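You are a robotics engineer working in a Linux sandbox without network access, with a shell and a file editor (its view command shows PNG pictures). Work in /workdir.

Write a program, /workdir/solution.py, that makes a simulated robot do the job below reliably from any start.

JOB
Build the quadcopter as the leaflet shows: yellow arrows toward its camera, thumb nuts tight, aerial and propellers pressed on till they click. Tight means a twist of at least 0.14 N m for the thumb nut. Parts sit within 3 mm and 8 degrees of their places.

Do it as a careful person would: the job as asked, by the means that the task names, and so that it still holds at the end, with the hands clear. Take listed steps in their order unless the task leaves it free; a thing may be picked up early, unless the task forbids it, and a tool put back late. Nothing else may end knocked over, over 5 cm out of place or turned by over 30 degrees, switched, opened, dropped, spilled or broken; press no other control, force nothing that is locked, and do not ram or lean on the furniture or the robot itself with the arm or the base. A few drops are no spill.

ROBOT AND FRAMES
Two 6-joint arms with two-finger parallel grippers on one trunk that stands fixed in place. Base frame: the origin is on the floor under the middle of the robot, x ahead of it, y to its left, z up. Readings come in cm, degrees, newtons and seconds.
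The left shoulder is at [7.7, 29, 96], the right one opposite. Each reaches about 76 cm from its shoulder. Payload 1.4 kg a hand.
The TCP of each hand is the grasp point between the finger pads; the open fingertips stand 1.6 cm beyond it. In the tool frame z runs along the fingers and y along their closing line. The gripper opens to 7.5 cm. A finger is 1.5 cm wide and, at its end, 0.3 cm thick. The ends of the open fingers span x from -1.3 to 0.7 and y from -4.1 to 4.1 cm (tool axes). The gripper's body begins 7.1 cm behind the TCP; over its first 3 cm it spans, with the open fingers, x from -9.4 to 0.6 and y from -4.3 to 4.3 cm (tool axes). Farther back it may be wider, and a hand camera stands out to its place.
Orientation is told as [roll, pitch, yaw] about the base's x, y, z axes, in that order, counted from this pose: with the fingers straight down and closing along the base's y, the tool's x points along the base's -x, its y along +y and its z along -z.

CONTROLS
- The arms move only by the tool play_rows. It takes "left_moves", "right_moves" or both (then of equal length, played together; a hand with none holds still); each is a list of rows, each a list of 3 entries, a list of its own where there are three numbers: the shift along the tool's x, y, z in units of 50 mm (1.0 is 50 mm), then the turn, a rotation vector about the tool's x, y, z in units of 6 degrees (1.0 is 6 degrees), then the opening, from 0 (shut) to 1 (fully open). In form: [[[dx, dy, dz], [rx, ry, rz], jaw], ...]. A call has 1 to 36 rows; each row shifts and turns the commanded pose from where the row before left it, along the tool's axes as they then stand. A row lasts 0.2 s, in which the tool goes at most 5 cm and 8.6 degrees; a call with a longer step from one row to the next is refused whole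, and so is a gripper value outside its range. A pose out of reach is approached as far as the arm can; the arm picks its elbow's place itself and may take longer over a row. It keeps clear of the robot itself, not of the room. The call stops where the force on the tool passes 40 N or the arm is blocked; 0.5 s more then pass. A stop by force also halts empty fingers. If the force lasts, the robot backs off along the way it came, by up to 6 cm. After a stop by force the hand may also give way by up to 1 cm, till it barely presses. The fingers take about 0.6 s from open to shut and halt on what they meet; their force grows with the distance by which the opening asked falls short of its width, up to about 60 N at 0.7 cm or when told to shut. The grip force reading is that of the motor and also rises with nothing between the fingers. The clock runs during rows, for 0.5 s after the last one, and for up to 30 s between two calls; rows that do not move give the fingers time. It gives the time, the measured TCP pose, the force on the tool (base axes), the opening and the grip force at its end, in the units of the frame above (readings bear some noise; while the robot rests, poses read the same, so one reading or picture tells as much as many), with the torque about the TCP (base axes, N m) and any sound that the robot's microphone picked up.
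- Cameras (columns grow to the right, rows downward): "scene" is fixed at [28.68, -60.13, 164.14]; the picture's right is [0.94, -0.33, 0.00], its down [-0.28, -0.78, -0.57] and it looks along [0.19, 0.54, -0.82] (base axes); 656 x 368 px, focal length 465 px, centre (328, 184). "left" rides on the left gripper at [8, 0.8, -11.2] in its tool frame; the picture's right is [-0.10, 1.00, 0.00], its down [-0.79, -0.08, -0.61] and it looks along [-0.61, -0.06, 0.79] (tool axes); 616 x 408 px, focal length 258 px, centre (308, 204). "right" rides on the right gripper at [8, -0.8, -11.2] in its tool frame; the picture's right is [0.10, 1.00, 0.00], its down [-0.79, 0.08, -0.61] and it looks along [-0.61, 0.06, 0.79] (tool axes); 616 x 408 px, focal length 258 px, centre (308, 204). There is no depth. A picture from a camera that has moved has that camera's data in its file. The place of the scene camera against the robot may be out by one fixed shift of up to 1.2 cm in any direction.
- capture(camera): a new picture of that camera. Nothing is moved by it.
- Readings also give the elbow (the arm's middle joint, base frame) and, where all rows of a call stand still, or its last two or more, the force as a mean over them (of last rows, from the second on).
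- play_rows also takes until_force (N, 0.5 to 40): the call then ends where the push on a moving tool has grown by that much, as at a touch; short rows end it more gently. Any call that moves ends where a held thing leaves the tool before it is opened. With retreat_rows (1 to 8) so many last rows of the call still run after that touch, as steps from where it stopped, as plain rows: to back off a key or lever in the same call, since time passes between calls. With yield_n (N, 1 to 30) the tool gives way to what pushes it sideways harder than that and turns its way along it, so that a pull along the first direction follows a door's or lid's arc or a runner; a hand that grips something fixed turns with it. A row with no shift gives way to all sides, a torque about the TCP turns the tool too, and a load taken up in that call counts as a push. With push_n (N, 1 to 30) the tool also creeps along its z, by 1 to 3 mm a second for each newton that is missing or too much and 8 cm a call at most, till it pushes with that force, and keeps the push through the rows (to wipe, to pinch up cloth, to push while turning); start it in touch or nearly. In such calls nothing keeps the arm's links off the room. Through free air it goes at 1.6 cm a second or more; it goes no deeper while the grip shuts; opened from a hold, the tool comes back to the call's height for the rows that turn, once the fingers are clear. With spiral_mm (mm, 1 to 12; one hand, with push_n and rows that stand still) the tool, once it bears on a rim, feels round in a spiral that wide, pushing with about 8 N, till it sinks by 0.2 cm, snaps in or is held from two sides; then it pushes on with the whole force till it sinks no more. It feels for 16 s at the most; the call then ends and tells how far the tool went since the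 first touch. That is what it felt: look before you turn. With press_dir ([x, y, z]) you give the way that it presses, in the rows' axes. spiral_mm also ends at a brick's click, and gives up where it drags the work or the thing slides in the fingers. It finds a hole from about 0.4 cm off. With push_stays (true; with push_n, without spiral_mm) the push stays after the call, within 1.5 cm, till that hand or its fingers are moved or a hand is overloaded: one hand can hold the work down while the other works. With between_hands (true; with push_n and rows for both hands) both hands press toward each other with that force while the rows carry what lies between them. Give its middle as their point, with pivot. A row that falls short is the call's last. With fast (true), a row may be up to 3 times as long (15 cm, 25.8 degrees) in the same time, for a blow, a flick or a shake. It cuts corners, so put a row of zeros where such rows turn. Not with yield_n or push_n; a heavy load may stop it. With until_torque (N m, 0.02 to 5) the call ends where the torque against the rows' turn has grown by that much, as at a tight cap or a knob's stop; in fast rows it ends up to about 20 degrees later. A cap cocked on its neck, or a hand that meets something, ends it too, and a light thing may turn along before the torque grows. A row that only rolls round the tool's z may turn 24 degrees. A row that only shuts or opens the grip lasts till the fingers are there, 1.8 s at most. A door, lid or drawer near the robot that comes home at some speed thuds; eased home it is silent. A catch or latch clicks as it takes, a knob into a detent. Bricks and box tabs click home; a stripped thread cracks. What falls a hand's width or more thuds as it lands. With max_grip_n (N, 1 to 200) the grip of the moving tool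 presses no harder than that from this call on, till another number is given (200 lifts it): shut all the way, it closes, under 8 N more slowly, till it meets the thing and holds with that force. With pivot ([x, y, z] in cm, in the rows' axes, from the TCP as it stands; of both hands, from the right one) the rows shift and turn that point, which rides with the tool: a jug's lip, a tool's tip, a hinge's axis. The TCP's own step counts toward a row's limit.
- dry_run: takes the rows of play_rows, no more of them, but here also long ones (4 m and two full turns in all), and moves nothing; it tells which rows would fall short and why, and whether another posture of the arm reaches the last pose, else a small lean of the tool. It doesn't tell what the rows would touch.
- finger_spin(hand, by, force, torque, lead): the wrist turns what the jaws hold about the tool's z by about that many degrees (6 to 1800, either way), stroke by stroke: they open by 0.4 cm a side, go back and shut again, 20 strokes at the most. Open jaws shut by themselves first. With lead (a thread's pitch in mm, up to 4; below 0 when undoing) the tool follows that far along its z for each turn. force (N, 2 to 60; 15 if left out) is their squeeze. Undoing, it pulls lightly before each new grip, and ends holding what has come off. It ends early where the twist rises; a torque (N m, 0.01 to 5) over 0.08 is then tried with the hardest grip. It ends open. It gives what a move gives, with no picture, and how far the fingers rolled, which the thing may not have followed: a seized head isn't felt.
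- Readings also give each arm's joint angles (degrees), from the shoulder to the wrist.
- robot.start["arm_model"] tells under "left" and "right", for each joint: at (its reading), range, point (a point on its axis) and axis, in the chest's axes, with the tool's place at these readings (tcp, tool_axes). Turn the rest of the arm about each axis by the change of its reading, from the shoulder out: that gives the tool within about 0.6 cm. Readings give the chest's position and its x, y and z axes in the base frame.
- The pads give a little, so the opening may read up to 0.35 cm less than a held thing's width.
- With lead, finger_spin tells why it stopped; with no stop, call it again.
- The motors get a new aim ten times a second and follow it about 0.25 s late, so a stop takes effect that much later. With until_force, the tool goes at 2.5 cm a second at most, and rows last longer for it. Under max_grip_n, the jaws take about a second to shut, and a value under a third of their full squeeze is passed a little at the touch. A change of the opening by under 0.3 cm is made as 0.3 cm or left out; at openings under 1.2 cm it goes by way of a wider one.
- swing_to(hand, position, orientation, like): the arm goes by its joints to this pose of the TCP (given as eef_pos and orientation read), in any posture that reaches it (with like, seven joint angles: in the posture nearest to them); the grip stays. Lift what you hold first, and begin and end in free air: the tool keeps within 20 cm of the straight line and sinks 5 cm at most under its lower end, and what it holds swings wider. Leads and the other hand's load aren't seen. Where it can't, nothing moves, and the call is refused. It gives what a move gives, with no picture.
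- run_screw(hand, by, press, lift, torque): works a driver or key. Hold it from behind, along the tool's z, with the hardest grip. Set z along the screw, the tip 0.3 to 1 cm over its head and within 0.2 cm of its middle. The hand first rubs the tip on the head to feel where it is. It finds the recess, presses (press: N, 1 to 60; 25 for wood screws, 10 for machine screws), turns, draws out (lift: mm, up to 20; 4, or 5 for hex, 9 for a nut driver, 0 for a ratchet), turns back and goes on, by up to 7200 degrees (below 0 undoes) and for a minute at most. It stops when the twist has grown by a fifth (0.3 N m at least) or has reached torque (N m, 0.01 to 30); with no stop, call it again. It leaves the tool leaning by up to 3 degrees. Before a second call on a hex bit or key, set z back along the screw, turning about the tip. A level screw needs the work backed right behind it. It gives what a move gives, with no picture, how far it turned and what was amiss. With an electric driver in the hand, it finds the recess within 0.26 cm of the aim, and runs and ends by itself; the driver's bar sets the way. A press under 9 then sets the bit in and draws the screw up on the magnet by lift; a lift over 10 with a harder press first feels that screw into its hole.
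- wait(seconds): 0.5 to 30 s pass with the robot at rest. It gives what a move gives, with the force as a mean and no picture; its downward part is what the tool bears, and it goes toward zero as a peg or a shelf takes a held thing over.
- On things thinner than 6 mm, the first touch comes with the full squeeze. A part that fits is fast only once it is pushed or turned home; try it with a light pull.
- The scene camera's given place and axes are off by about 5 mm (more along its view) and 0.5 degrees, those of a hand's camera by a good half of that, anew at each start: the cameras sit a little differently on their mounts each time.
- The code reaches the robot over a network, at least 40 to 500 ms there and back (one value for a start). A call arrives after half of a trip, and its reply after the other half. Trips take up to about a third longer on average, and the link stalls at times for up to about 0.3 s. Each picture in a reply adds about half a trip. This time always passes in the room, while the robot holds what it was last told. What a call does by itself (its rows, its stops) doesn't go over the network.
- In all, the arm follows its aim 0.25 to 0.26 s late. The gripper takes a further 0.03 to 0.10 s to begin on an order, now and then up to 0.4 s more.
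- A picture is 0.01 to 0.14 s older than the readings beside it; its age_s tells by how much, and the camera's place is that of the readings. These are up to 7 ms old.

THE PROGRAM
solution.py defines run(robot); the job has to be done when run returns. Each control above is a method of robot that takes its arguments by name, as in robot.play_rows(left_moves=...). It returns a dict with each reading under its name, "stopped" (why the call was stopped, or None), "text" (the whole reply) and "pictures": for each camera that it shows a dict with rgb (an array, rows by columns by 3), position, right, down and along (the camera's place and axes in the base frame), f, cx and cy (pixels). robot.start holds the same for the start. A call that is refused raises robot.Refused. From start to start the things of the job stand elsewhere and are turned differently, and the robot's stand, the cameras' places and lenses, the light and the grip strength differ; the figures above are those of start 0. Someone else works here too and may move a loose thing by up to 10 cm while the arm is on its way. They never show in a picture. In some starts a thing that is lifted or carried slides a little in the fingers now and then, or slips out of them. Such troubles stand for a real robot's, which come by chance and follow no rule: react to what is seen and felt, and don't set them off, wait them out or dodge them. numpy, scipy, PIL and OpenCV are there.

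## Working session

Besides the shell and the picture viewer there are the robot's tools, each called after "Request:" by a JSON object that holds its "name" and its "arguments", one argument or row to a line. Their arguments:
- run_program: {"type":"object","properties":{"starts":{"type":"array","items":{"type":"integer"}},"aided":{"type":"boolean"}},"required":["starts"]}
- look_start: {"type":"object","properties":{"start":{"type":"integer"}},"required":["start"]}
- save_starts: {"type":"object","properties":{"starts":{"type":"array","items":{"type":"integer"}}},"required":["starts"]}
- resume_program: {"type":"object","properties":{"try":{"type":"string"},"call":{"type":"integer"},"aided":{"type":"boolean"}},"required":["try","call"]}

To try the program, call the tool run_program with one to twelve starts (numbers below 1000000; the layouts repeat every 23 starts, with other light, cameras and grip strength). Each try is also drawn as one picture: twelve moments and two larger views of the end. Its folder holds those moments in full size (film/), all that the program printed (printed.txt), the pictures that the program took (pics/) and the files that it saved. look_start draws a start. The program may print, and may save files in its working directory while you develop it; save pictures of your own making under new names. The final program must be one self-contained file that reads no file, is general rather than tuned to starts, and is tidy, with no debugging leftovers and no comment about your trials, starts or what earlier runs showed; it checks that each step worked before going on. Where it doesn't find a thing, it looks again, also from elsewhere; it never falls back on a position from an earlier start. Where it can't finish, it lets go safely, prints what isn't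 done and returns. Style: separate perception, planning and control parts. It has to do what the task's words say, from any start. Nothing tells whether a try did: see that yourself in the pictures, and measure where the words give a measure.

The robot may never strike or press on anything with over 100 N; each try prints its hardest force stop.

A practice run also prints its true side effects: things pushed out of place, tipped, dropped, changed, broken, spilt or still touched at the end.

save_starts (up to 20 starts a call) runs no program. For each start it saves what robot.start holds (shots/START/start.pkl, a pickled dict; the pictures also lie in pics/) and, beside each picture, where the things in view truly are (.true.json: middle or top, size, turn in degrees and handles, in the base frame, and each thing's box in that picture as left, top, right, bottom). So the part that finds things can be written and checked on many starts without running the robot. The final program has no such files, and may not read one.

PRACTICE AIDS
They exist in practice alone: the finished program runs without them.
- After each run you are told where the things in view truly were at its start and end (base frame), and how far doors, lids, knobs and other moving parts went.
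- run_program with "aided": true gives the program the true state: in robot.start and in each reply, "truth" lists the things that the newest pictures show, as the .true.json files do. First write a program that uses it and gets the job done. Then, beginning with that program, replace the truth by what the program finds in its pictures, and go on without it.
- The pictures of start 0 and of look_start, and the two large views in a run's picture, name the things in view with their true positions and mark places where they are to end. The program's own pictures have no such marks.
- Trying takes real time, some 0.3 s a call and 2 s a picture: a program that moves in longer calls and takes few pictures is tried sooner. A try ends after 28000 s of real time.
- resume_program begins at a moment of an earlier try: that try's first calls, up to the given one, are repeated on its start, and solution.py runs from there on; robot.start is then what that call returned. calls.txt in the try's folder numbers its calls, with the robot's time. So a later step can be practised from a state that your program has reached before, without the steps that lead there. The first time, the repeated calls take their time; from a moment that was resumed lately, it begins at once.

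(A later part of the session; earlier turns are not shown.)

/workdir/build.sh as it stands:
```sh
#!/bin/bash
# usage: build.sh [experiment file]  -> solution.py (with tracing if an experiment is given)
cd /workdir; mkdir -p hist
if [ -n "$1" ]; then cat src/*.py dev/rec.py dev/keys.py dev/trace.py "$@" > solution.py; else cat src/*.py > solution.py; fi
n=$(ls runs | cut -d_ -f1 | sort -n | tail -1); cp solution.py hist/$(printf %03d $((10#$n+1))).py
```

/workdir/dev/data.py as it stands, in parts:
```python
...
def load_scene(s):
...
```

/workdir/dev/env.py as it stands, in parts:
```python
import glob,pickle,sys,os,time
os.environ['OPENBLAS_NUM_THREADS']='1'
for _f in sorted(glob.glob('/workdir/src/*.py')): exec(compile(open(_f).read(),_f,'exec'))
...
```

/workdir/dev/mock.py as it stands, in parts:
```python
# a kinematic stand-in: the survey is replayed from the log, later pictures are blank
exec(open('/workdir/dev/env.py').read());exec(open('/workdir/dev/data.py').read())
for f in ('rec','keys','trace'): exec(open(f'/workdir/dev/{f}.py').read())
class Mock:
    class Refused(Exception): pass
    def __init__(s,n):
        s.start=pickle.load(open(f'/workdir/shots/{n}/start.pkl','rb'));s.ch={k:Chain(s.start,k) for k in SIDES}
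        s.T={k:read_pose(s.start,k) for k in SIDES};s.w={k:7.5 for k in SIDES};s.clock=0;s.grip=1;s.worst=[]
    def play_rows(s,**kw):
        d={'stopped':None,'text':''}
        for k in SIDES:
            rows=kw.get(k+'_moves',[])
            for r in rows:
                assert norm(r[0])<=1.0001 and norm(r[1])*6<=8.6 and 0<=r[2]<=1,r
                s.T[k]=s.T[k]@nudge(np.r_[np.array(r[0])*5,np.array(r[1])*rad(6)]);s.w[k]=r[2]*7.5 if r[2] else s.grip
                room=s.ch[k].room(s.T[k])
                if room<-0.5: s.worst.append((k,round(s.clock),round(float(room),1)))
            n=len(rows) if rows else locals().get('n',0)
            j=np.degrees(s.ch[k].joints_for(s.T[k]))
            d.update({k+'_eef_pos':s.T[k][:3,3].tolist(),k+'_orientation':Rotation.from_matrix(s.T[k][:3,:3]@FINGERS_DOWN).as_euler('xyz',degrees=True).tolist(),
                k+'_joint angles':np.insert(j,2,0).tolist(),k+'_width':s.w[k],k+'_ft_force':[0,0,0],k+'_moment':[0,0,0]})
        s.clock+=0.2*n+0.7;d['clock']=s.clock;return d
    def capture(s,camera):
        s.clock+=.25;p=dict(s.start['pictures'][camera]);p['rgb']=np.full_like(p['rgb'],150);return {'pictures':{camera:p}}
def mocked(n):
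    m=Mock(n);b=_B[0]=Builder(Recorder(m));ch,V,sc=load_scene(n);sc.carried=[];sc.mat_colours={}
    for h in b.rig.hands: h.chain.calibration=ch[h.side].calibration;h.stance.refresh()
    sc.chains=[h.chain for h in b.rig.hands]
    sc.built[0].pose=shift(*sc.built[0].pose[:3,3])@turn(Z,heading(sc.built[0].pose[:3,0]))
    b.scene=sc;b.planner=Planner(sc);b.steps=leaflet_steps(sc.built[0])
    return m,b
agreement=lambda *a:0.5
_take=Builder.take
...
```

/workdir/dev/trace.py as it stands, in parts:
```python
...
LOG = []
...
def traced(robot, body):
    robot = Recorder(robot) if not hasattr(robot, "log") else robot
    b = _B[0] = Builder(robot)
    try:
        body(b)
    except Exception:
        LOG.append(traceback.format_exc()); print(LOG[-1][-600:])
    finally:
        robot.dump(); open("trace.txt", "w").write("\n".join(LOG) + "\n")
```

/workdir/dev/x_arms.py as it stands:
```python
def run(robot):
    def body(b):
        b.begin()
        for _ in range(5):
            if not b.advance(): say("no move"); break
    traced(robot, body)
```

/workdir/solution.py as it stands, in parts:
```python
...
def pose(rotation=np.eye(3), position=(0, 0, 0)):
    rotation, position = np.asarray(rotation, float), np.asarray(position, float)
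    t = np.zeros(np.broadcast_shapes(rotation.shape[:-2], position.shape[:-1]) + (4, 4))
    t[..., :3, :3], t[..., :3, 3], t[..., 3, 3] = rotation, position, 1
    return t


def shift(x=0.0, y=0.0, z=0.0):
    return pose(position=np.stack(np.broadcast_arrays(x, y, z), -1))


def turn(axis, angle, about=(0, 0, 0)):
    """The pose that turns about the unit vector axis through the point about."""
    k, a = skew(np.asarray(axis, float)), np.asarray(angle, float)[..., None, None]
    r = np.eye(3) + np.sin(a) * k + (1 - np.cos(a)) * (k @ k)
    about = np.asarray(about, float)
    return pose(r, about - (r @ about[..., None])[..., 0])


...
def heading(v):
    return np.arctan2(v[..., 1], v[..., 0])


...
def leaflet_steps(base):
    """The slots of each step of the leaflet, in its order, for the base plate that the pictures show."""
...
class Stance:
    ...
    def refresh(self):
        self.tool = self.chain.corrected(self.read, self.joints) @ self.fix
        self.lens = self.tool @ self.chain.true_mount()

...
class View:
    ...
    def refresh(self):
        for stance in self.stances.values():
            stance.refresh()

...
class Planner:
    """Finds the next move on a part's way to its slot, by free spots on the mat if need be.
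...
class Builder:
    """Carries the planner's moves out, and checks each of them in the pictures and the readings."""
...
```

Request:
{"name": "run_program", "arguments": {
  "starts": [0,1,2,3,4,5]
}}

```text
start 0: the program crashed; ended at 76 s after 37 calls; force stops 0; side effects: none; picture: runs/010_start0/film.png
truly, at the start (base frame, cm): motor arm middle [48.0, 33.5, 77.0], turned -91.0 degrees; motor arm middle [62.0, 37.3, 77.7], turned -90.0 degrees; motor arm middle [39.0, 37.4, 77.0], turned -64.0 degrees; motor arm middle [54.9, 39.8, 77.7], turned -78.0 degrees; power board middle [68.4, 5.5, 75.8], turned 100.0 degrees; spacer middle [36.3, 25.7, 76.1], turned 101.0 degrees; spacer middle [41.9, 6.9, 76.1], turned 84.0 degrees; spacer middle [43.7, 16.2, 76.1], turned 64.0 degrees; spacer middle [45.4, -0.4, 76.1], turned -176.0 degrees; controller deck middle [61.5, -9.7, 76.4], turned 146.0 degrees; thumb nut middle [37.4, 5.8, 75.6], turned 120.0 degrees; thumb nut middle [50.1, -5.2, 75.6], turned 96.0 degrees; thumb nut middle [51.5, -9.6, 75.6], turned -127.0 degrees; thumb nut middle [43.9, -35.8, 75.6], turned 36.0 degrees; satellite aerial middle [57.2, 23.5, 76.2], turned 139.0 degrees; propeller middle [37.7, -27.3, 75.8], turned -61.0 degrees
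truly, at the end (base frame, cm): motor arm middle [48.0, 33.5, 77.0], turned -91.0 degrees; motor arm middle [62.0, 37.3, 77.7], turned -90.0 degrees; motor arm middle [39.0, 37.4, 77.0], turned -64.0 degrees; motor arm middle [54.9, 39.8, 77.7], turned -78.0 degrees; power board middle [68.4, 5.5, 75.8], turned 100.0 degrees; spacer middle [36.3, 25.7, 76.1], turned 101.0 degrees; spacer middle [41.9, 6.9, 76.1], turned 84.0 degrees; spacer middle [43.7, 16.2, 76.1], turned 64.0 degrees; spacer middle [45.4, -0.4, 76.1], turned -176.0 degrees; controller deck middle [61.5, -9.7, 76.4], turned 146.0 degrees; thumb nut middle [37.4, 5.8, 75.6], turned 120.0 degrees; thumb nut middle [50.1, -5.2, 75.6], turned 96.0 degrees; thumb nut middle [51.5, -9.6, 75.6], turned -127.0 degrees; thumb nut middle [43.9, -35.8, 75.6], turned 36.0 degrees; satellite aerial middle [57.2, 23.5, 76.2], turned 139.0 degrees; propeller middle [37.7, -27.3, 75.8], turned -61.0 degrees
^^^^^^^^^^^^^^^^^^^^^^^^^^^^^^^^^^^^^^^^^^^^^^^^^^^^^^^^^^^^^^^^^^^^^^^^^^^^^^^^^^^^^^^^^^^^^^^^^^^^^^^^^^^^^^^^^^^^^^^^^^^^^^^^^^^^^^^^^^^^^^^^^^^^
  File "solution.py", line 2169, in say
    def say(*a): LOG.append(_t() + " " + " ".join(map(str, a)))
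                            ~~^^
  File "solution.py", line 2165, in _t
    def _t(): return "%6.1f #%d" % (getattr(_B[0].rig, "reply", {}).get("clock", 0), len(_B[0].rig.robot.log) - 1)
                                                                                     ~~~^^^^^^^^^^^^^^^^^^^^^
TypeError: object of type 'function' has no len()

Traceback (most recent call last):
  File "solution.py", line 2206, in run
    traced(robot, body)
    ~~~~~~^^^^^^^^^^^^^
  File "solution.py", line 2200, in traced
    robot.dump(); open("trace.txt", "w").write("\n".join(LOG) + "\n")
    ~~~~~~~~~~^^
Refused: no such method

start 1: the program crashed; ended at 87 s after 37 calls; force stops 0; side effects: none; picture: runs/010_start1/film.png
truly, at the start (base frame, cm): motor arm middle [52.6, 21.0, 77.0], turned -3.0 degrees; motor arm middle [61.4, 10.3, 77.0], turned -147.0 degrees; motor arm middle [41.7, 35.0, 77.7], turned -97.0 degrees; motor arm middle [55.0, 32.3, 77.7], turned -90.0 degrees; power board middle [68.8, -10.4, 75.8], turned 34.0 degrees; spacer middle [47.4, 5.7, 76.1], turned -92.0 degrees; spacer middle [39.6, 23.7, 76.1], turned 89.0 degrees; spacer middle [46.1, -8.8, 76.1], turned 40.0 degrees; spacer middle [42.1, 8.9, 76.1], turned -160.0 degrees; controller deck middle [74.7, -37.7, 76.4], turned 48.0 degrees; thumb nut middle [40.6, -2.8, 75.6], turned -81.0 degrees; thumb nut middle [45.8, -14.7, 75.6], turned -83.0 degrees; thumb nut middle [45.4, -2.6, 75.6], turned 160.0 degrees; thumb nut middle [43.2, -21.1, 75.6], turned 19.0 degrees; satellite aerial middle [71.7, 33.2, 76.2], turned 9.0 degrees; propeller middle [39.5, -39.0, 76.6], turned -90.0 degrees
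truly, at the end (base frame, cm): motor arm middle [52.6, 21.0, 77.0], turned -3.0 degrees; motor arm middle [61.4, 10.3, 77.0], turned -147.0 degrees; motor arm middle [41.7, 35.0, 77.7], turned -97.0 degrees; motor arm middle [55.0, 32.3, 77.7], turned -90.0 degrees; power board middle [68.8, -10.4, 75.8], turned 34.0 degrees; spacer middle [47.4, 5.7, 76.1], turned -92.0 degrees; spacer middle [39.6, 23.7, 76.1], turned 89.0 degrees; spacer middle [46.1, -8.8, 76.1], turned 40.0 degrees; spacer middle [42.1, 8.9, 76.1], turned -160.0 degrees; controller deck middle [74.7, -37.7, 76.4], turned 48.0 degrees; thumb nut middle [40.6, -2.8, 75.6], turned -81.0 degrees; thumb nut middle [45.8, -14.7, 75.6], turned -83.0 degrees; thumb nut middle [45.4, -2.6, 75.6], turned 160.0 degrees; satellite aerial middle [71.7, 33.2, 76.2], turned 9.0 degrees; propeller middle [54.1, -19.5, 75.8], turned 177.0 degrees; propeller middle [53.4, -29.7, 75.8], turned -16.0 degrees
^^^^^^^^^^^^^^^^^^^^^^^^^^^^^^^^^^^^^^^^^^^^^^^^^^^^^^^^^^^^^^^^^^^^^^^^^^^^^^^^^^^^^^^^^^^^^^^^^^^^^^^^^^^^^^^^^^^^^^^^^^^^^^^^^^^^^^^^^^^^^^^^^^^^
  File "solution.py", line 2169, in say
    def say(*a): LOG.append(_t() + " " + " ".join(map(str, a)))
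                            ~~^^
  File "solution.py", line 2165, in _t
    def _t(): return "%6.1f #%d" % (getattr(_B[0].rig, "reply", {}).get("clock", 0), len(_B[0].rig.robot.log) - 1)
                                                                                     ~~~^^^^^^^^^^^^^^^^^^^^^
TypeError: object of type 'function' has no len()

Traceback (most recent call last):
  File "solution.py", line 2206, in run
    traced(robot, body)
    ~~~~~~^^^^^^^^^^^^^
  File "solution.py", line 2200, in traced
    robot.dump(); open("trace.txt", "w").write("\n".join(LOG) + "\n")
    ~~~~~~~~~~^^
Refused: no such method

start 2: the program crashed; ended at 79 s after 37 calls; force stops 0; side effects: none; picture: runs/010_start2/film.png
truly, at the start (base frame, cm): motor arm middle [49.8, 37.6, 77.7], turned -96.0 degrees; motor arm middle [65.3, 15.4, 77.0], turned -117.0 degrees; motor arm middle [41.0, 32.3, 77.7], turned -90.0 degrees; motor arm middle [56.3, 33.6, 77.7], turned -96.0 degrees; power board middle [66.4, -20.3, 76.3], turned 9.0 degrees; spacer middle [50.5, 22.8, 76.1], turned 156.0 degrees; spacer middle [56.6, 10.3, 76.1], turned -9.0 degrees; spacer middle [57.5, 15.7, 76.1], turned 38.0 degrees; spacer middle [44.4, 21.8, 76.1], turned -81.0 degrees; controller deck middle [66.0, -39.0, 77.2], turned -90.0 degrees; thumb nut middle [44.5, -9.6, 75.6], turned 167.0 degrees; thumb nut middle [35.8, -27.4, 75.6], turned 77.0 degrees; thumb nut middle [46.6, -14.6, 75.6], turned -165.0 degrees; thumb nut middle [43.8, -5.7, 75.6], turned -48.0 degrees; satellite aerial middle [68.5, -1.5, 76.2], turned -12.0 degrees; propeller middle [45.0, -41.2, 75.8], turned -109.0 degrees
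truly, at the end (base frame, cm): motor arm middle [49.8, 37.6, 77.7], turned -96.0 degrees; motor arm middle [65.3, 15.4, 77.0], turned -117.0 degrees; motor arm middle [41.0, 32.3, 77.7], turned -90.0 degrees; motor arm middle [56.3, 33.6, 77.7], turned -96.0 degrees; power board middle [66.4, -20.3, 76.3], turned 9.0 degrees; spacer middle [50.5, 22.8, 76.1], turned 156.0 degrees; spacer middle [56.6, 10.3, 76.1], turned -9.0 degrees; spacer middle [57.5, 15.7, 76.1], turned 38.0 degrees; spacer middle [44.4, 21.8, 76.1], turned -81.0 degrees; controller deck middle [66.0, -39.0, 77.2], turned -90.0 degrees; thumb nut middle [44.5, -9.6, 75.6], turned 167.0 degrees; thumb nut middle [35.8, -27.4, 75.6], turned 77.0 degrees; thumb nut middle [46.6, -14.6, 75.6], turned -165.0 degrees; thumb nut middle [43.8, -5.7, 75.6], turned -48.0 degrees; satellite aerial middle [68.5, -1.5, 76.2], turned -12.0 degrees; propeller middle [45.0, -41.2, 75.8], turned -109.0 degrees
^^^^^^^^^^^^^^^^^^^^^^^^^^^^^^^^^^^^^^^^^^^^^^^^^^^^^^^^^^^^^^^^^^^^^^^^^^^^^^^^^^^^^^^^^^^^^^^^^^^^^^^^^^^^^^^^^^^^^^^^^^^^^^^^^^^^^^^^^^^^^^^^^^^^
  File "solution.py", line 2169, in say
    def say(*a): LOG.append(_t() + " " + " ".join(map(str, a)))
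                            ~~^^
  File "solution.py", line 2165, in _t
    def _t(): return "%6.1f #%d" % (getattr(_B[0].rig, "reply", {}).get("clock", 0), len(_B[0].rig.robot.log) - 1)
                                                                                     ~~~^^^^^^^^^^^^^^^^^^^^^
TypeError: object of type 'function' has no len()

Traceback (most recent call last):
  File "solution.py", line 2206, in run
    traced(robot, body)
    ~~~~~~^^^^^^^^^^^^^
  File "solution.py", line 2200, in traced
    robot.dump(); open("trace.txt", "w").write("\n".join(LOG) + "\n")
    ~~~~~~~~~~^^
Refused: no such method

start 3: the program crashed; ended at 85 s after 37 calls; force stops 0; side effects: none; picture: runs/010_start3/film.png
truly, at the start (base frame, cm): motor arm middle [48.0, 27.3, 77.7], turned -90.0 degrees; motor arm middle [70.1, 6.5, 77.0], turned -60.0 degrees; motor arm middle [38.3, 30.9, 77.7], turned -104.0 degrees; motor arm middle [55.0, 27.3, 77.7], turned -90.0 degrees; power board middle [66.0, -31.5, 76.6], turned -90.0 degrees; spacer middle [36.4, 13.6, 76.1], turned -150.0 degrees; spacer middle [47.2, 2.7, 76.1], turned 82.0 degrees; spacer middle [42.9, -12.9, 76.1], turned 142.0 degrees; spacer middle [43.8, 16.2, 76.1], turned -76.0 degrees; controller deck middle [61.9, -19.2, 76.4], turned 156.0 degrees; thumb nut middle [38.0, -15.2, 75.6], turned -30.0 degrees; thumb nut middle [47.7, -16.0, 75.6], turned 44.0 degrees; thumb nut middle [44.3, -6.6, 75.6], turned -101.0 degrees; thumb nut middle [42.1, -26.6, 75.6], turned -54.0 degrees; satellite aerial middle [66.0, 18.3, 76.2], turned 160.0 degrees; propeller middle [37.6, -42.9, 75.8], turned -72.0 degrees
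truly, at the end (base frame, cm): motor arm middle [48.0, 27.3, 77.7], turned -90.0 degrees; motor arm middle [70.1, 6.5, 77.0], turned -60.0 degrees; motor arm middle [38.3, 30.9, 77.7], turned -104.0 degrees; motor arm middle [55.0, 27.3, 77.7], turned -90.0 degrees; power board middle [66.0, -31.5, 76.6], turned -90.0 degrees; spacer middle [36.4, 13.6, 76.1], turned -150.0 degrees; spacer middle [47.2, 2.7, 76.1], turned 82.0 degrees; spacer middle [42.9, -12.9, 76.1], turned 142.0 degrees; spacer middle [43.8, 16.2, 76.1], turned -76.0 degrees; controller deck middle [61.9, -19.2, 76.4], turned 156.0 degrees; thumb nut middle [38.0, -15.2, 75.6], turned -30.0 degrees; thumb nut middle [47.7, -16.0, 75.6], turned 44.0 degrees; thumb nut middle [44.3, -6.6, 75.6], turned -101.0 degrees; thumb nut middle [42.1, -26.6, 75.6], turned -54.0 degrees; satellite aerial middle [66.0, 18.3, 76.2], turned 160.0 degrees; propeller middle [50.5, -44.0, 76.6], turned -90.0 degrees
^^^^^^^^^^^^^^^^^^^^^^^^^^^^^^^^^^^^^^^^^^^^^^^^^^^^^^^^^^^^^^^^^^^^^^^^^^^^^^^^^^^^^^^^^^^^^^^^^^^^^^^^^^^^^^^^^^^^^^^^^^^^^^^^^^^^^^^^^^^^^^^^^^^^
  File "solution.py", line 2169, in say
    def say(*a): LOG.append(_t() + " " + " ".join(map(str, a)))
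                            ~~^^
  File "solution.py", line 2165, in _t
    def _t(): return "%6.1f #%d" % (getattr(_B[0].rig, "reply", {}).get("clock", 0), len(_B[0].rig.robot.log) - 1)
                                                                                     ~~~^^^^^^^^^^^^^^^^^^^^^
TypeError: object of type 'function' has no len()

Traceback (most recent call last):
  File "solution.py", line 2206, in run
    traced(robot, body)
    ~~~~~~^^^^^^^^^^^^^
  File "solution.py", line 2200, in traced
    robot.dump(); open("trace.txt", "w").write("\n".join(LOG) + "\n")
    ~~~~~~~~~~^^
Refused: no such method

start 4: the program crashed; ended at 77 s after 37 calls; force stops 0; side effects: none; picture: runs/010_start4/film.png
truly, at the start (base frame, cm): motor arm middle [68.4, 31.0, 76.9], turned -173.0 degrees; motor arm middle [60.7, 5.5, 77.0], turned -109.0 degrees; motor arm middle [41.0, 27.3, 77.7], turned -90.0 degrees; motor arm middle [55.0, 27.3, 77.7], turned -90.0 degrees; power board middle [68.9, -23.6, 75.8], turned 80.0 degrees; spacer middle [43.0, -12.7, 76.1], turned -69.0 degrees; spacer middle [47.8, 26.8, 76.1], turned 40.0 degrees; spacer middle [42.8, 12.0, 76.1], turned -107.0 degrees; spacer middle [46.9, 10.4, 76.1], turned 68.0 degrees; controller deck middle [68.3, -36.7, 77.2], turned -58.0 degrees; thumb nut middle [38.7, -16.2, 75.6], turned 73.0 degrees; thumb nut middle [54.6, -34.3, 75.6], turned -98.0 degrees; thumb nut middle [43.8, -25.8, 75.6], turned -174.0 degrees; thumb nut middle [36.1, -22.3, 75.6], turned 0.0 degrees; satellite aerial middle [69.0, 18.0, 76.2], turned 177.0 degrees; propeller middle [36.4, -43.0, 75.8], turned 89.0 degrees
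truly, at the end (base frame, cm): motor arm middle [68.4, 31.0, 76.9], turned -173.0 degrees; motor arm middle [60.7, 5.5, 77.0], turned -109.0 degrees; motor arm middle [41.0, 27.3, 77.7], turned -90.0 degrees; motor arm middle [55.0, 27.3, 77.7], turned -90.0 degrees; power board middle [68.9, -23.6, 75.8], turned 80.0 degrees; spacer middle [43.0, -12.7, 76.1], turned -69.0 degrees; spacer middle [47.8, 26.8, 76.1], turned 40.0 degrees; spacer middle [42.8, 12.0, 76.1], turned -107.0 degrees; spacer middle [46.9, 10.4, 76.1], turned 68.0 degrees; controller deck middle [68.3, -36.7, 77.2], turned -58.0 degrees; thumb nut middle [38.7, -16.2, 75.6], turned 73.0 degrees; thumb nut middle [54.6, -34.3, 75.6], turned -98.0 degrees; thumb nut middle [43.8, -25.8, 75.6], turned -174.0 degrees; thumb nut middle [36.1, -22.3, 75.6], turned 0.0 degrees; satellite aerial middle [69.0, 18.0, 76.2], turned 177.0 degrees; propeller middle [36.4, -43.0, 75.8], turned 89.0 degrees
^^^^^^^^^^^^^^^^^^^^^^^^^^^^^^^^^^^^^^^^^^^^^^^^^^^^^^^^^^^^^^^^^^^^^^^^^^^^^^^^^^^^^^^^^^^^^^^^^^^^^^^^^^^^^^^^^^^^^^^^^^^^^^^^^^^^^^^^^^^^^^^^^^^^
  File "solution.py", line 2169, in say
    def say(*a): LOG.append(_t() + " " + " ".join(map(str, a)))
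                            ~~^^
  File "solution.py", line 2165, in _t
    def _t(): return "%6.1f #%d" % (getattr(_B[0].rig, "reply", {}).get("clock", 0), len(_B[0].rig.robot.log) - 1)
                                                                                     ~~~^^^^^^^^^^^^^^^^^^^^^
TypeError: object of type 'function' has no len()

Traceback (most recent call last):
  File "solution.py", line 2206, in run
    traced(robot, body)
    ~~~~~~^^^^^^^^^^^^^
  File "solution.py", line 2200, in traced
    robot.dump(); open("trace.txt", "w").write("\n".join(LOG) + "\n")
    ~~~~~~~~~~^^
Refused: no such method

start 5: the program crashed; ended at 81 s after 37 calls; force stops 0; side effects: none; picture: runs/010_start5/film.png
truly, at the start (base frame, cm): motor arm middle [48.0, 37.3, 77.7], turned -90.0 degrees; motor arm middle [66.6, 26.6, 77.0], turned -34.0 degrees; motor arm middle [40.4, 27.6, 77.0], turned -85.0 degrees; motor arm middle [57.8, 41.2, 77.7], turned -68.0 degrees; power board middle [68.6, -7.1, 75.8], turned 69.0 degrees; spacer middle [54.9, 26.5, 76.1], turned 2.0 degrees; spacer middle [37.3, 5.8, 76.1], turned -88.0 degrees; spacer middle [58.0, -6.8, 76.1], turned 142.0 degrees; spacer middle [47.4, 12.0, 76.1], turned 108.0 degrees; controller deck middle [66.0, -34.0, 77.2], turned -90.0 degrees; thumb nut middle [44.0, -8.2, 75.6], turned -169.0 degrees; thumb nut middle [39.5, -21.5, 76.2], turned -148.0 degrees; thumb nut middle [35.8, -10.6, 75.6], turned -44.0 degrees; thumb nut middle [39.2, -2.3, 75.6], turned -68.0 degrees; satellite aerial middle [71.5, 39.3, 76.2], turned 103.0 degrees; propeller middle [39.5, -34.0, 76.6], turned -90.0 degrees
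truly, at the end (base frame, cm): motor arm middle [48.0, 37.3, 77.7], turned -90.0 degrees; motor arm middle [66.6, 26.6, 77.0], turned -34.0 degrees; motor arm middle [40.4, 27.6, 77.0], turned -85.0 degrees; motor arm middle [57.8, 41.2, 77.7], turned -68.0 degrees; power board middle [68.6, -7.1, 75.8], turned 69.0 degrees; spacer middle [54.9, 26.5, 76.1], turned 2.0 degrees; spacer middle [37.3, 5.8, 76.1], turned -88.0 degrees; spacer middle [58.0, -6.8, 76.1], turned 142.0 degrees; spacer middle [47.4, 12.0, 76.1], turned 108.0 degrees; controller deck middle [66.0, -34.0, 77.2], turned -90.0 degrees; thumb nut middle [44.0, -8.2, 75.6], turned -169.0 degrees; thumb nut middle [35.8, -10.6, 75.6], turned -44.0 degrees; thumb nut middle [39.2, -2.3, 75.6], turned -68.0 degrees; satellite aerial middle [71.5, 39.3, 76.2], turned 103.0 degrees; propeller middle [45.4, -13.3, 75.8], turned 6.0 degrees; quad frame plate middle [53.9, 2.0, 78.1], turned -90.0 degrees
^^^^^^^^^^^^^^^^^^^^^^^^^^^^^^^^^^^^^^^^^^^^^^^^^^^^^^^^^^^^^^^^^^^^^^^^^^^^^^^^^^^^^^^^^^^^^^^^^^^^^^^^^^^^^^^^^^^^^^^^^^^^^^^^^^^^^^^^^^^^^^^^^^^^
  File "solution.py", line 2169, in say
    def say(*a): LOG.append(_t() + " " + " ".join(map(str, a)))
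                            ~~^^
  File "solution.py", line 2165, in _t
    def _t(): return "%6.1f #%d" % (getattr(_B[0].rig, "reply", {}).get("clock", 0), len(_B[0].rig.robot.log) - 1)
                                                                                     ~~~^^^^^^^^^^^^^^^^^^^^^
TypeError: object of type 'function' has no len()

Traceback (most recent call last):
  File "solution.py", line 2206, in run
    traced(robot, body)
    ~~~~~~^^^^^^^^^^^^^
  File "solution.py", line 2200, in traced
    robot.dump(); open("trace.txt", "w").write("\n".join(LOG) + "\n")
    ~~~~~~~~~~^^
Refused: no such method
```

```bash
cd /workdir; sed -i 's/robot = Recorder(robot) if not hasattr(robot, "log") else robot/robot = robot if isinstance(robot, Recorder) else Recorder(robot)/' dev/trace.py; sed -i 's/print(LOG\[-1\]\[-600:\])/print(LOG[-1][-200:])/' dev/trace.py
cat > /tmp/m2.py <<'E'
# runs the built solution.py against the replayed survey + kinematic mock, as a smoke test
import sys,pickle,glob,os
os.environ['OPENBLAS_NUM_THREADS']='1'
os.chdir('/tmp');exec(open('/workdir/solution.py').read());exec(open('/workdir/dev/data.py').read())
src=open('/workdir/dev/mock.py').read();exec(src[src.index('class Mock'):src.index('def mocked')])
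n=int(sys.argv[1]);m=Mock(n)
def _begin(b):
    ch,V,sc=load_scene(n)
    for h in b.rig.hands: h.chain.calibration=ch[h.side].calibration;h.stance.refresh()
    sc.chains=[h.chain for h in b.rig.hands];sc.built[0].pose=shift(*sc.built[0].pose[:3,3])@turn(Z,heading(sc.built[0].pose[:3,0]))
    b.scene=sc;b.planner=Planner(sc);b.steps=leaflet_steps(sc.built[0])
Builder.begin=_begin
exec(src[src.index('agreement=lambda'):])
run(m);print('\n'.join(l for l in LOG if len(sys.argv)>2 or 'MOVE' in l or 'Trace' in l or 'False' in l));print(m.clock,m.worst)
E
./build.sh dev/x_arms.py; python3 /tmp/m2.py 3
```

```text
   0.0 #0 MOVE thumb nut right (47.0,-15.7,77.2) L9 b25 -> (38.9,-36.4,77.1) L10 b34 spot cost 5.2
  19.8 #16 MOVE spacer left (46.6,2.9,77.3) L-5 b74 -> (37.6,-9.0,77.3) L-5 b50 spot cost 4.3
  39.6 #32 MOVE controller deck right (61.2,-19.5,77.2) L35 b67 -> (47.7,7.6,77.2) L35 b90 spot cost 7.9
  58.4 #46 MOVE blue motor arm left (54.3,29.8,77.3) L51 b-90 -> (59.3,-11.7,77.2) L50 b-45 rear left blue motor arm cost 3.3
  92.5 #75 MOVE blue motor arm left (37.1,29.6,77.7) L10 b-103 -> (43.8,0.9,77.1) L18 b2 spot cost 6.9
113.75000000000001 []
```

Request:
{"name": "run_program", "arguments": {
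  "starts": [0,1,2,4]
}}

```text
start 0: the program ran to its end; ended at 244 s after 151 calls; force stops 0; side effects: none; picture: runs/011_start0/film.png
truly, at the start (base frame, cm): motor arm middle [48.0, 33.5, 77.0], turned -91.0 degrees; motor arm middle [62.0, 37.3, 77.7], turned -90.0 degrees; motor arm middle [39.0, 37.4, 77.0], turned -64.0 degrees; motor arm middle [54.9, 39.8, 77.7], turned -78.0 degrees; power board middle [68.4, 5.5, 75.8], turned 100.0 degrees; spacer middle [36.3, 25.7, 76.1], turned 101.0 degrees; spacer middle [41.9, 6.9, 76.1], turned 84.0 degrees; spacer middle [43.7, 16.2, 76.1], turned 64.0 degrees; spacer middle [45.4, -0.4, 76.1], turned -176.0 degrees; controller deck middle [61.5, -9.7, 76.4], turned 146.0 degrees; thumb nut middle [37.4, 5.8, 75.6], turned 120.0 degrees; thumb nut middle [50.1, -5.2, 75.6], turned 96.0 degrees; thumb nut middle [51.5, -9.6, 75.6], turned -127.0 degrees; thumb nut middle [43.9, -35.8, 75.6], turned 36.0 degrees; satellite aerial middle [57.2, 23.5, 76.2], turned 139.0 degrees; propeller middle [37.7, -27.3, 75.8], turned -61.0 degrees
truly, at the end (base frame, cm): motor arm middle [48.0, 33.5, 77.0], turned -91.0 degrees; motor arm middle [62.0, 37.3, 77.7], turned -90.0 degrees; motor arm middle [61.2, -3.5, 77.7], turned -45.0 degrees; motor arm middle [41.7, -10.4, 76.3], turned 24.0 degrees; power board middle [68.4, 5.5, 75.8], turned 100.0 degrees; spacer middle [36.3, 25.7, 76.1], turned 101.0 degrees; spacer middle [41.9, 6.9, 76.1], turned 84.0 degrees; spacer middle [43.7, 16.2, 76.1], turned 64.0 degrees; spacer middle [45.4, -0.4, 76.1], turned -176.0 degrees; controller deck middle [53.8, 15.3, 76.4], turned 151.0 degrees; thumb nut middle [37.4, 5.8,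 75.6], turned 120.0 degrees; thumb nut middle [42.0, -6.1, 75.6], turned 98.0 degrees; thumb nut middle [51.5, -9.6, 75.6], turned -127.0 degrees; thumb nut middle [43.9, -35.8, 75.6], turned 36.0 degrees; satellite aerial middle [57.2, 23.5, 76.2], turned 140.0 degrees; propeller middle [37.7, -27.3, 75.8], turned -61.0 degrees

start 1: the program ran to its end; ended at 299 s after 171 calls; force stops 0; side effects: none; picture: runs/011_start1/film.png
truly, at the start (base frame, cm): motor arm middle [52.6, 21.0, 77.0], turned -3.0 degrees; motor arm middle [61.4, 10.3, 77.0], turned -147.0 degrees; motor arm middle [41.7, 35.0, 77.7], turned -97.0 degrees; motor arm middle [55.0, 32.3, 77.7], turned -90.0 degrees; power board middle [68.8, -10.4, 75.8], turned 34.0 degrees; spacer middle [47.4, 5.7, 76.1], turned -92.0 degrees; spacer middle [39.6, 23.7, 76.1], turned 89.0 degrees; spacer middle [46.1, -8.8, 76.1], turned 40.0 degrees; spacer middle [42.1, 8.9, 76.1], turned -160.0 degrees; controller deck middle [74.7, -37.7, 76.4], turned 48.0 degrees; thumb nut middle [40.6, -2.8, 75.6], turned -81.0 degrees; thumb nut middle [45.8, -14.7, 75.6], turned -83.0 degrees; thumb nut middle [45.4, -2.6, 75.6], turned 160.0 degrees; thumb nut middle [43.2, -21.1, 75.6], turned 19.0 degrees; satellite aerial middle [71.7, 33.2, 76.2], turned 9.0 degrees; propeller middle [39.5, -39.0, 76.6], turned -90.0 degrees
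truly, at the end (base frame, cm): motor arm middle [52.6, 21.0, 77.0], turned -3.0 degrees; motor arm middle [49.9, 2.7, 77.7], turned 135.0 degrees; motor arm middle [61.1, -8.6, 77.7], turned -46.0 degrees; motor arm middle [47.6, 29.7, 76.3], turned -115.0 degrees; power board middle [53.5, 12.3, 75.8], turned 26.0 degrees; spacer middle [40.8, 5.0, 76.1], turned -128.0 degrees; spacer middle [39.6, 23.7, 76.1], turned 89.0 degrees; spacer middle [46.1, -8.8, 76.1], turned 40.0 degrees; spacer middle [42.1, 8.9, 76.1], turned -160.0 degrees; controller deck middle [74.7, -37.7, 76.4], turned 48.0 degrees; thumb nut middle [40.6, -2.8, 75.6], turned -81.0 degrees; thumb nut middle [45.8, -14.7, 75.6], turned -83.0 degrees; thumb nut middle [45.4, -2.6, 75.6], turned 160.0 degrees; thumb nut middle [43.2, -21.1, 75.6], turned 19.0 degrees; satellite aerial middle [71.7, 33.2, 76.2], turned 9.0 degrees; propeller middle [54.1, -19.5, 75.8], turned 177.0 degrees

start 2: the program ran to its end; ended at 296 s after 205 calls; force stops 0; side effects: none; picture: runs/011_start2/film.png
truly, at the start (base frame, cm): motor arm middle [49.8, 37.6, 77.7], turned -96.0 degrees; motor arm middle [65.3, 15.4, 77.0], turned -117.0 degrees; motor arm middle [41.0, 32.3, 77.7], turned -90.0 degrees; motor arm middle [56.3, 33.6, 77.7], turned -96.0 degrees; power board middle [66.4, -20.3, 76.3], turned 9.0 degrees; spacer middle [50.5, 22.8, 76.1], turned 156.0 degrees; spacer middle [56.6, 10.3, 76.1], turned -9.0 degrees; spacer middle [57.5, 15.7, 76.1], turned 38.0 degrees; spacer middle [44.4, 21.8, 76.1], turned -81.0 degrees; controller deck middle [66.0, -39.0, 77.2], turned -90.0 degrees; thumb nut middle [44.5, -9.6, 75.6], turned 167.0 degrees; thumb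 nut middle [35.8, -27.4, 75.6], turned 77.0 degrees; thumb nut middle [46.6, -14.6, 75.6], turned -165.0 degrees; thumb nut middle [43.8, -5.7, 75.6], turned -48.0 degrees; satellite aerial middle [68.5, -1.5, 76.2], turned -12.0 degrees; propeller middle [45.0, -41.2, 75.8], turned -109.0 degrees
truly, at the end (base frame, cm): motor arm middle [50.0, 2.6, 77.7], turned 135.0 degrees; motor arm middle [43.5, 10.3, 77.0], turned -136.0 degrees; motor arm middle [61.2, -8.7, 77.7], turned -45.0 degrees; motor arm middle [61.2, 2.6, 77.7], turned 45.0 degrees; power board middle [66.4, -20.3, 76.3], turned 9.0 degrees; spacer middle [50.5, 22.8, 76.1], turned 156.0 degrees; spacer middle [56.6, 10.3, 76.1], turned -9.0 degrees; spacer middle [57.5, 15.7, 76.1], turned 38.0 degrees; spacer middle [44.4, 21.8, 76.1], turned -81.0 degrees; controller deck middle [66.0, -39.0, 77.2], turned -90.0 degrees; thumb nut middle [44.5, -9.6, 75.6], turned 167.0 degrees; thumb nut middle [35.8, -27.4, 75.6], turned 77.0 degrees; thumb nut middle [46.6, -14.6, 75.6], turned -165.0 degrees; thumb nut middle [43.8, -5.7, 75.6], turned -48.0 degrees; satellite aerial middle [68.5, -1.5, 76.2], turned -12.0 degrees; propeller middle [45.0, -41.2, 75.8], turned -109.0 degrees

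start 4: the program ran to its end; ended at 274 s after 200 calls; force stops 0; side effects: none; picture: runs/011_start4/film.png
truly, at the start (base frame, cm): motor arm middle [68.4, 31.0, 76.9], turned -173.0 degrees; motor arm middle [60.7, 5.5, 77.0], turned -109.0 degrees; motor arm middle [41.0, 27.3, 77.7], turned -90.0 degrees; motor arm middle [55.0, 27.3, 77.7], turned -90.0 degrees; power board middle [68.9, -23.6, 75.8], turned 80.0 degrees; spacer middle [43.0, -12.7, 76.1], turned -69.0 degrees; spacer middle [47.8, 26.8, 76.1], turned 40.0 degrees; spacer middle [42.8, 12.0, 76.1], turned -107.0 degrees; spacer middle [46.9, 10.4, 76.1], turned 68.0 degrees; controller deck middle [68.3, -36.7, 77.2], turned -58.0 degrees; thumb nut middle [38.7, -16.2, 75.6], turned 73.0 degrees; thumb nut middle [54.6, -34.3, 75.6], turned -98.0 degrees; thumb nut middle [43.8, -25.8, 75.6], turned -174.0 degrees; thumb nut middle [36.1, -22.3, 75.6], turned 0.0 degrees; satellite aerial middle [69.0, 18.0, 76.2], turned 177.0 degrees; propeller middle [36.4, -43.0, 75.8], turned 89.0 degrees
truly, at the end (base frame, cm): motor arm middle [54.1, 0.7, 76.3], turned 160.0 degrees; motor arm middle [38.4, 3.9, 77.0], turned -97.0 degrees; motor arm middle [61.1, -13.6, 77.7], turned -45.0 degrees; motor arm middle [61.1, -2.4, 77.7], turned 46.0 degrees; power board middle [68.9, -23.6, 75.8], turned 80.0 degrees; spacer middle [43.0, -12.7, 76.1], turned -69.0 degrees; spacer middle [47.8, 26.8, 76.1], turned 40.0 degrees; spacer middle [42.8, 12.0, 76.1], turned -107.0 degrees; spacer middle [46.9, 10.4, 76.1], turned 68.0 degrees; controller deck middle [68.3, -36.7, 77.2], turned -58.0 degrees; thumb nut middle [38.7, -16.2, 75.6], turned 73.0 degrees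; thumb nut middle [54.6, -34.3, 75.6], turned -98.0 degrees; thumb nut middle [43.8, -25.8, 75.6], turned -174.0 degrees; thumb nut middle [36.1, -22.3, 75.6], turned 0.0 degrees; satellite aerial middle [69.0, 18.0, 76.2], turned 177.0 degrees; propeller middle [36.4, -43.0, 75.8], turned 89.0 degrees
```

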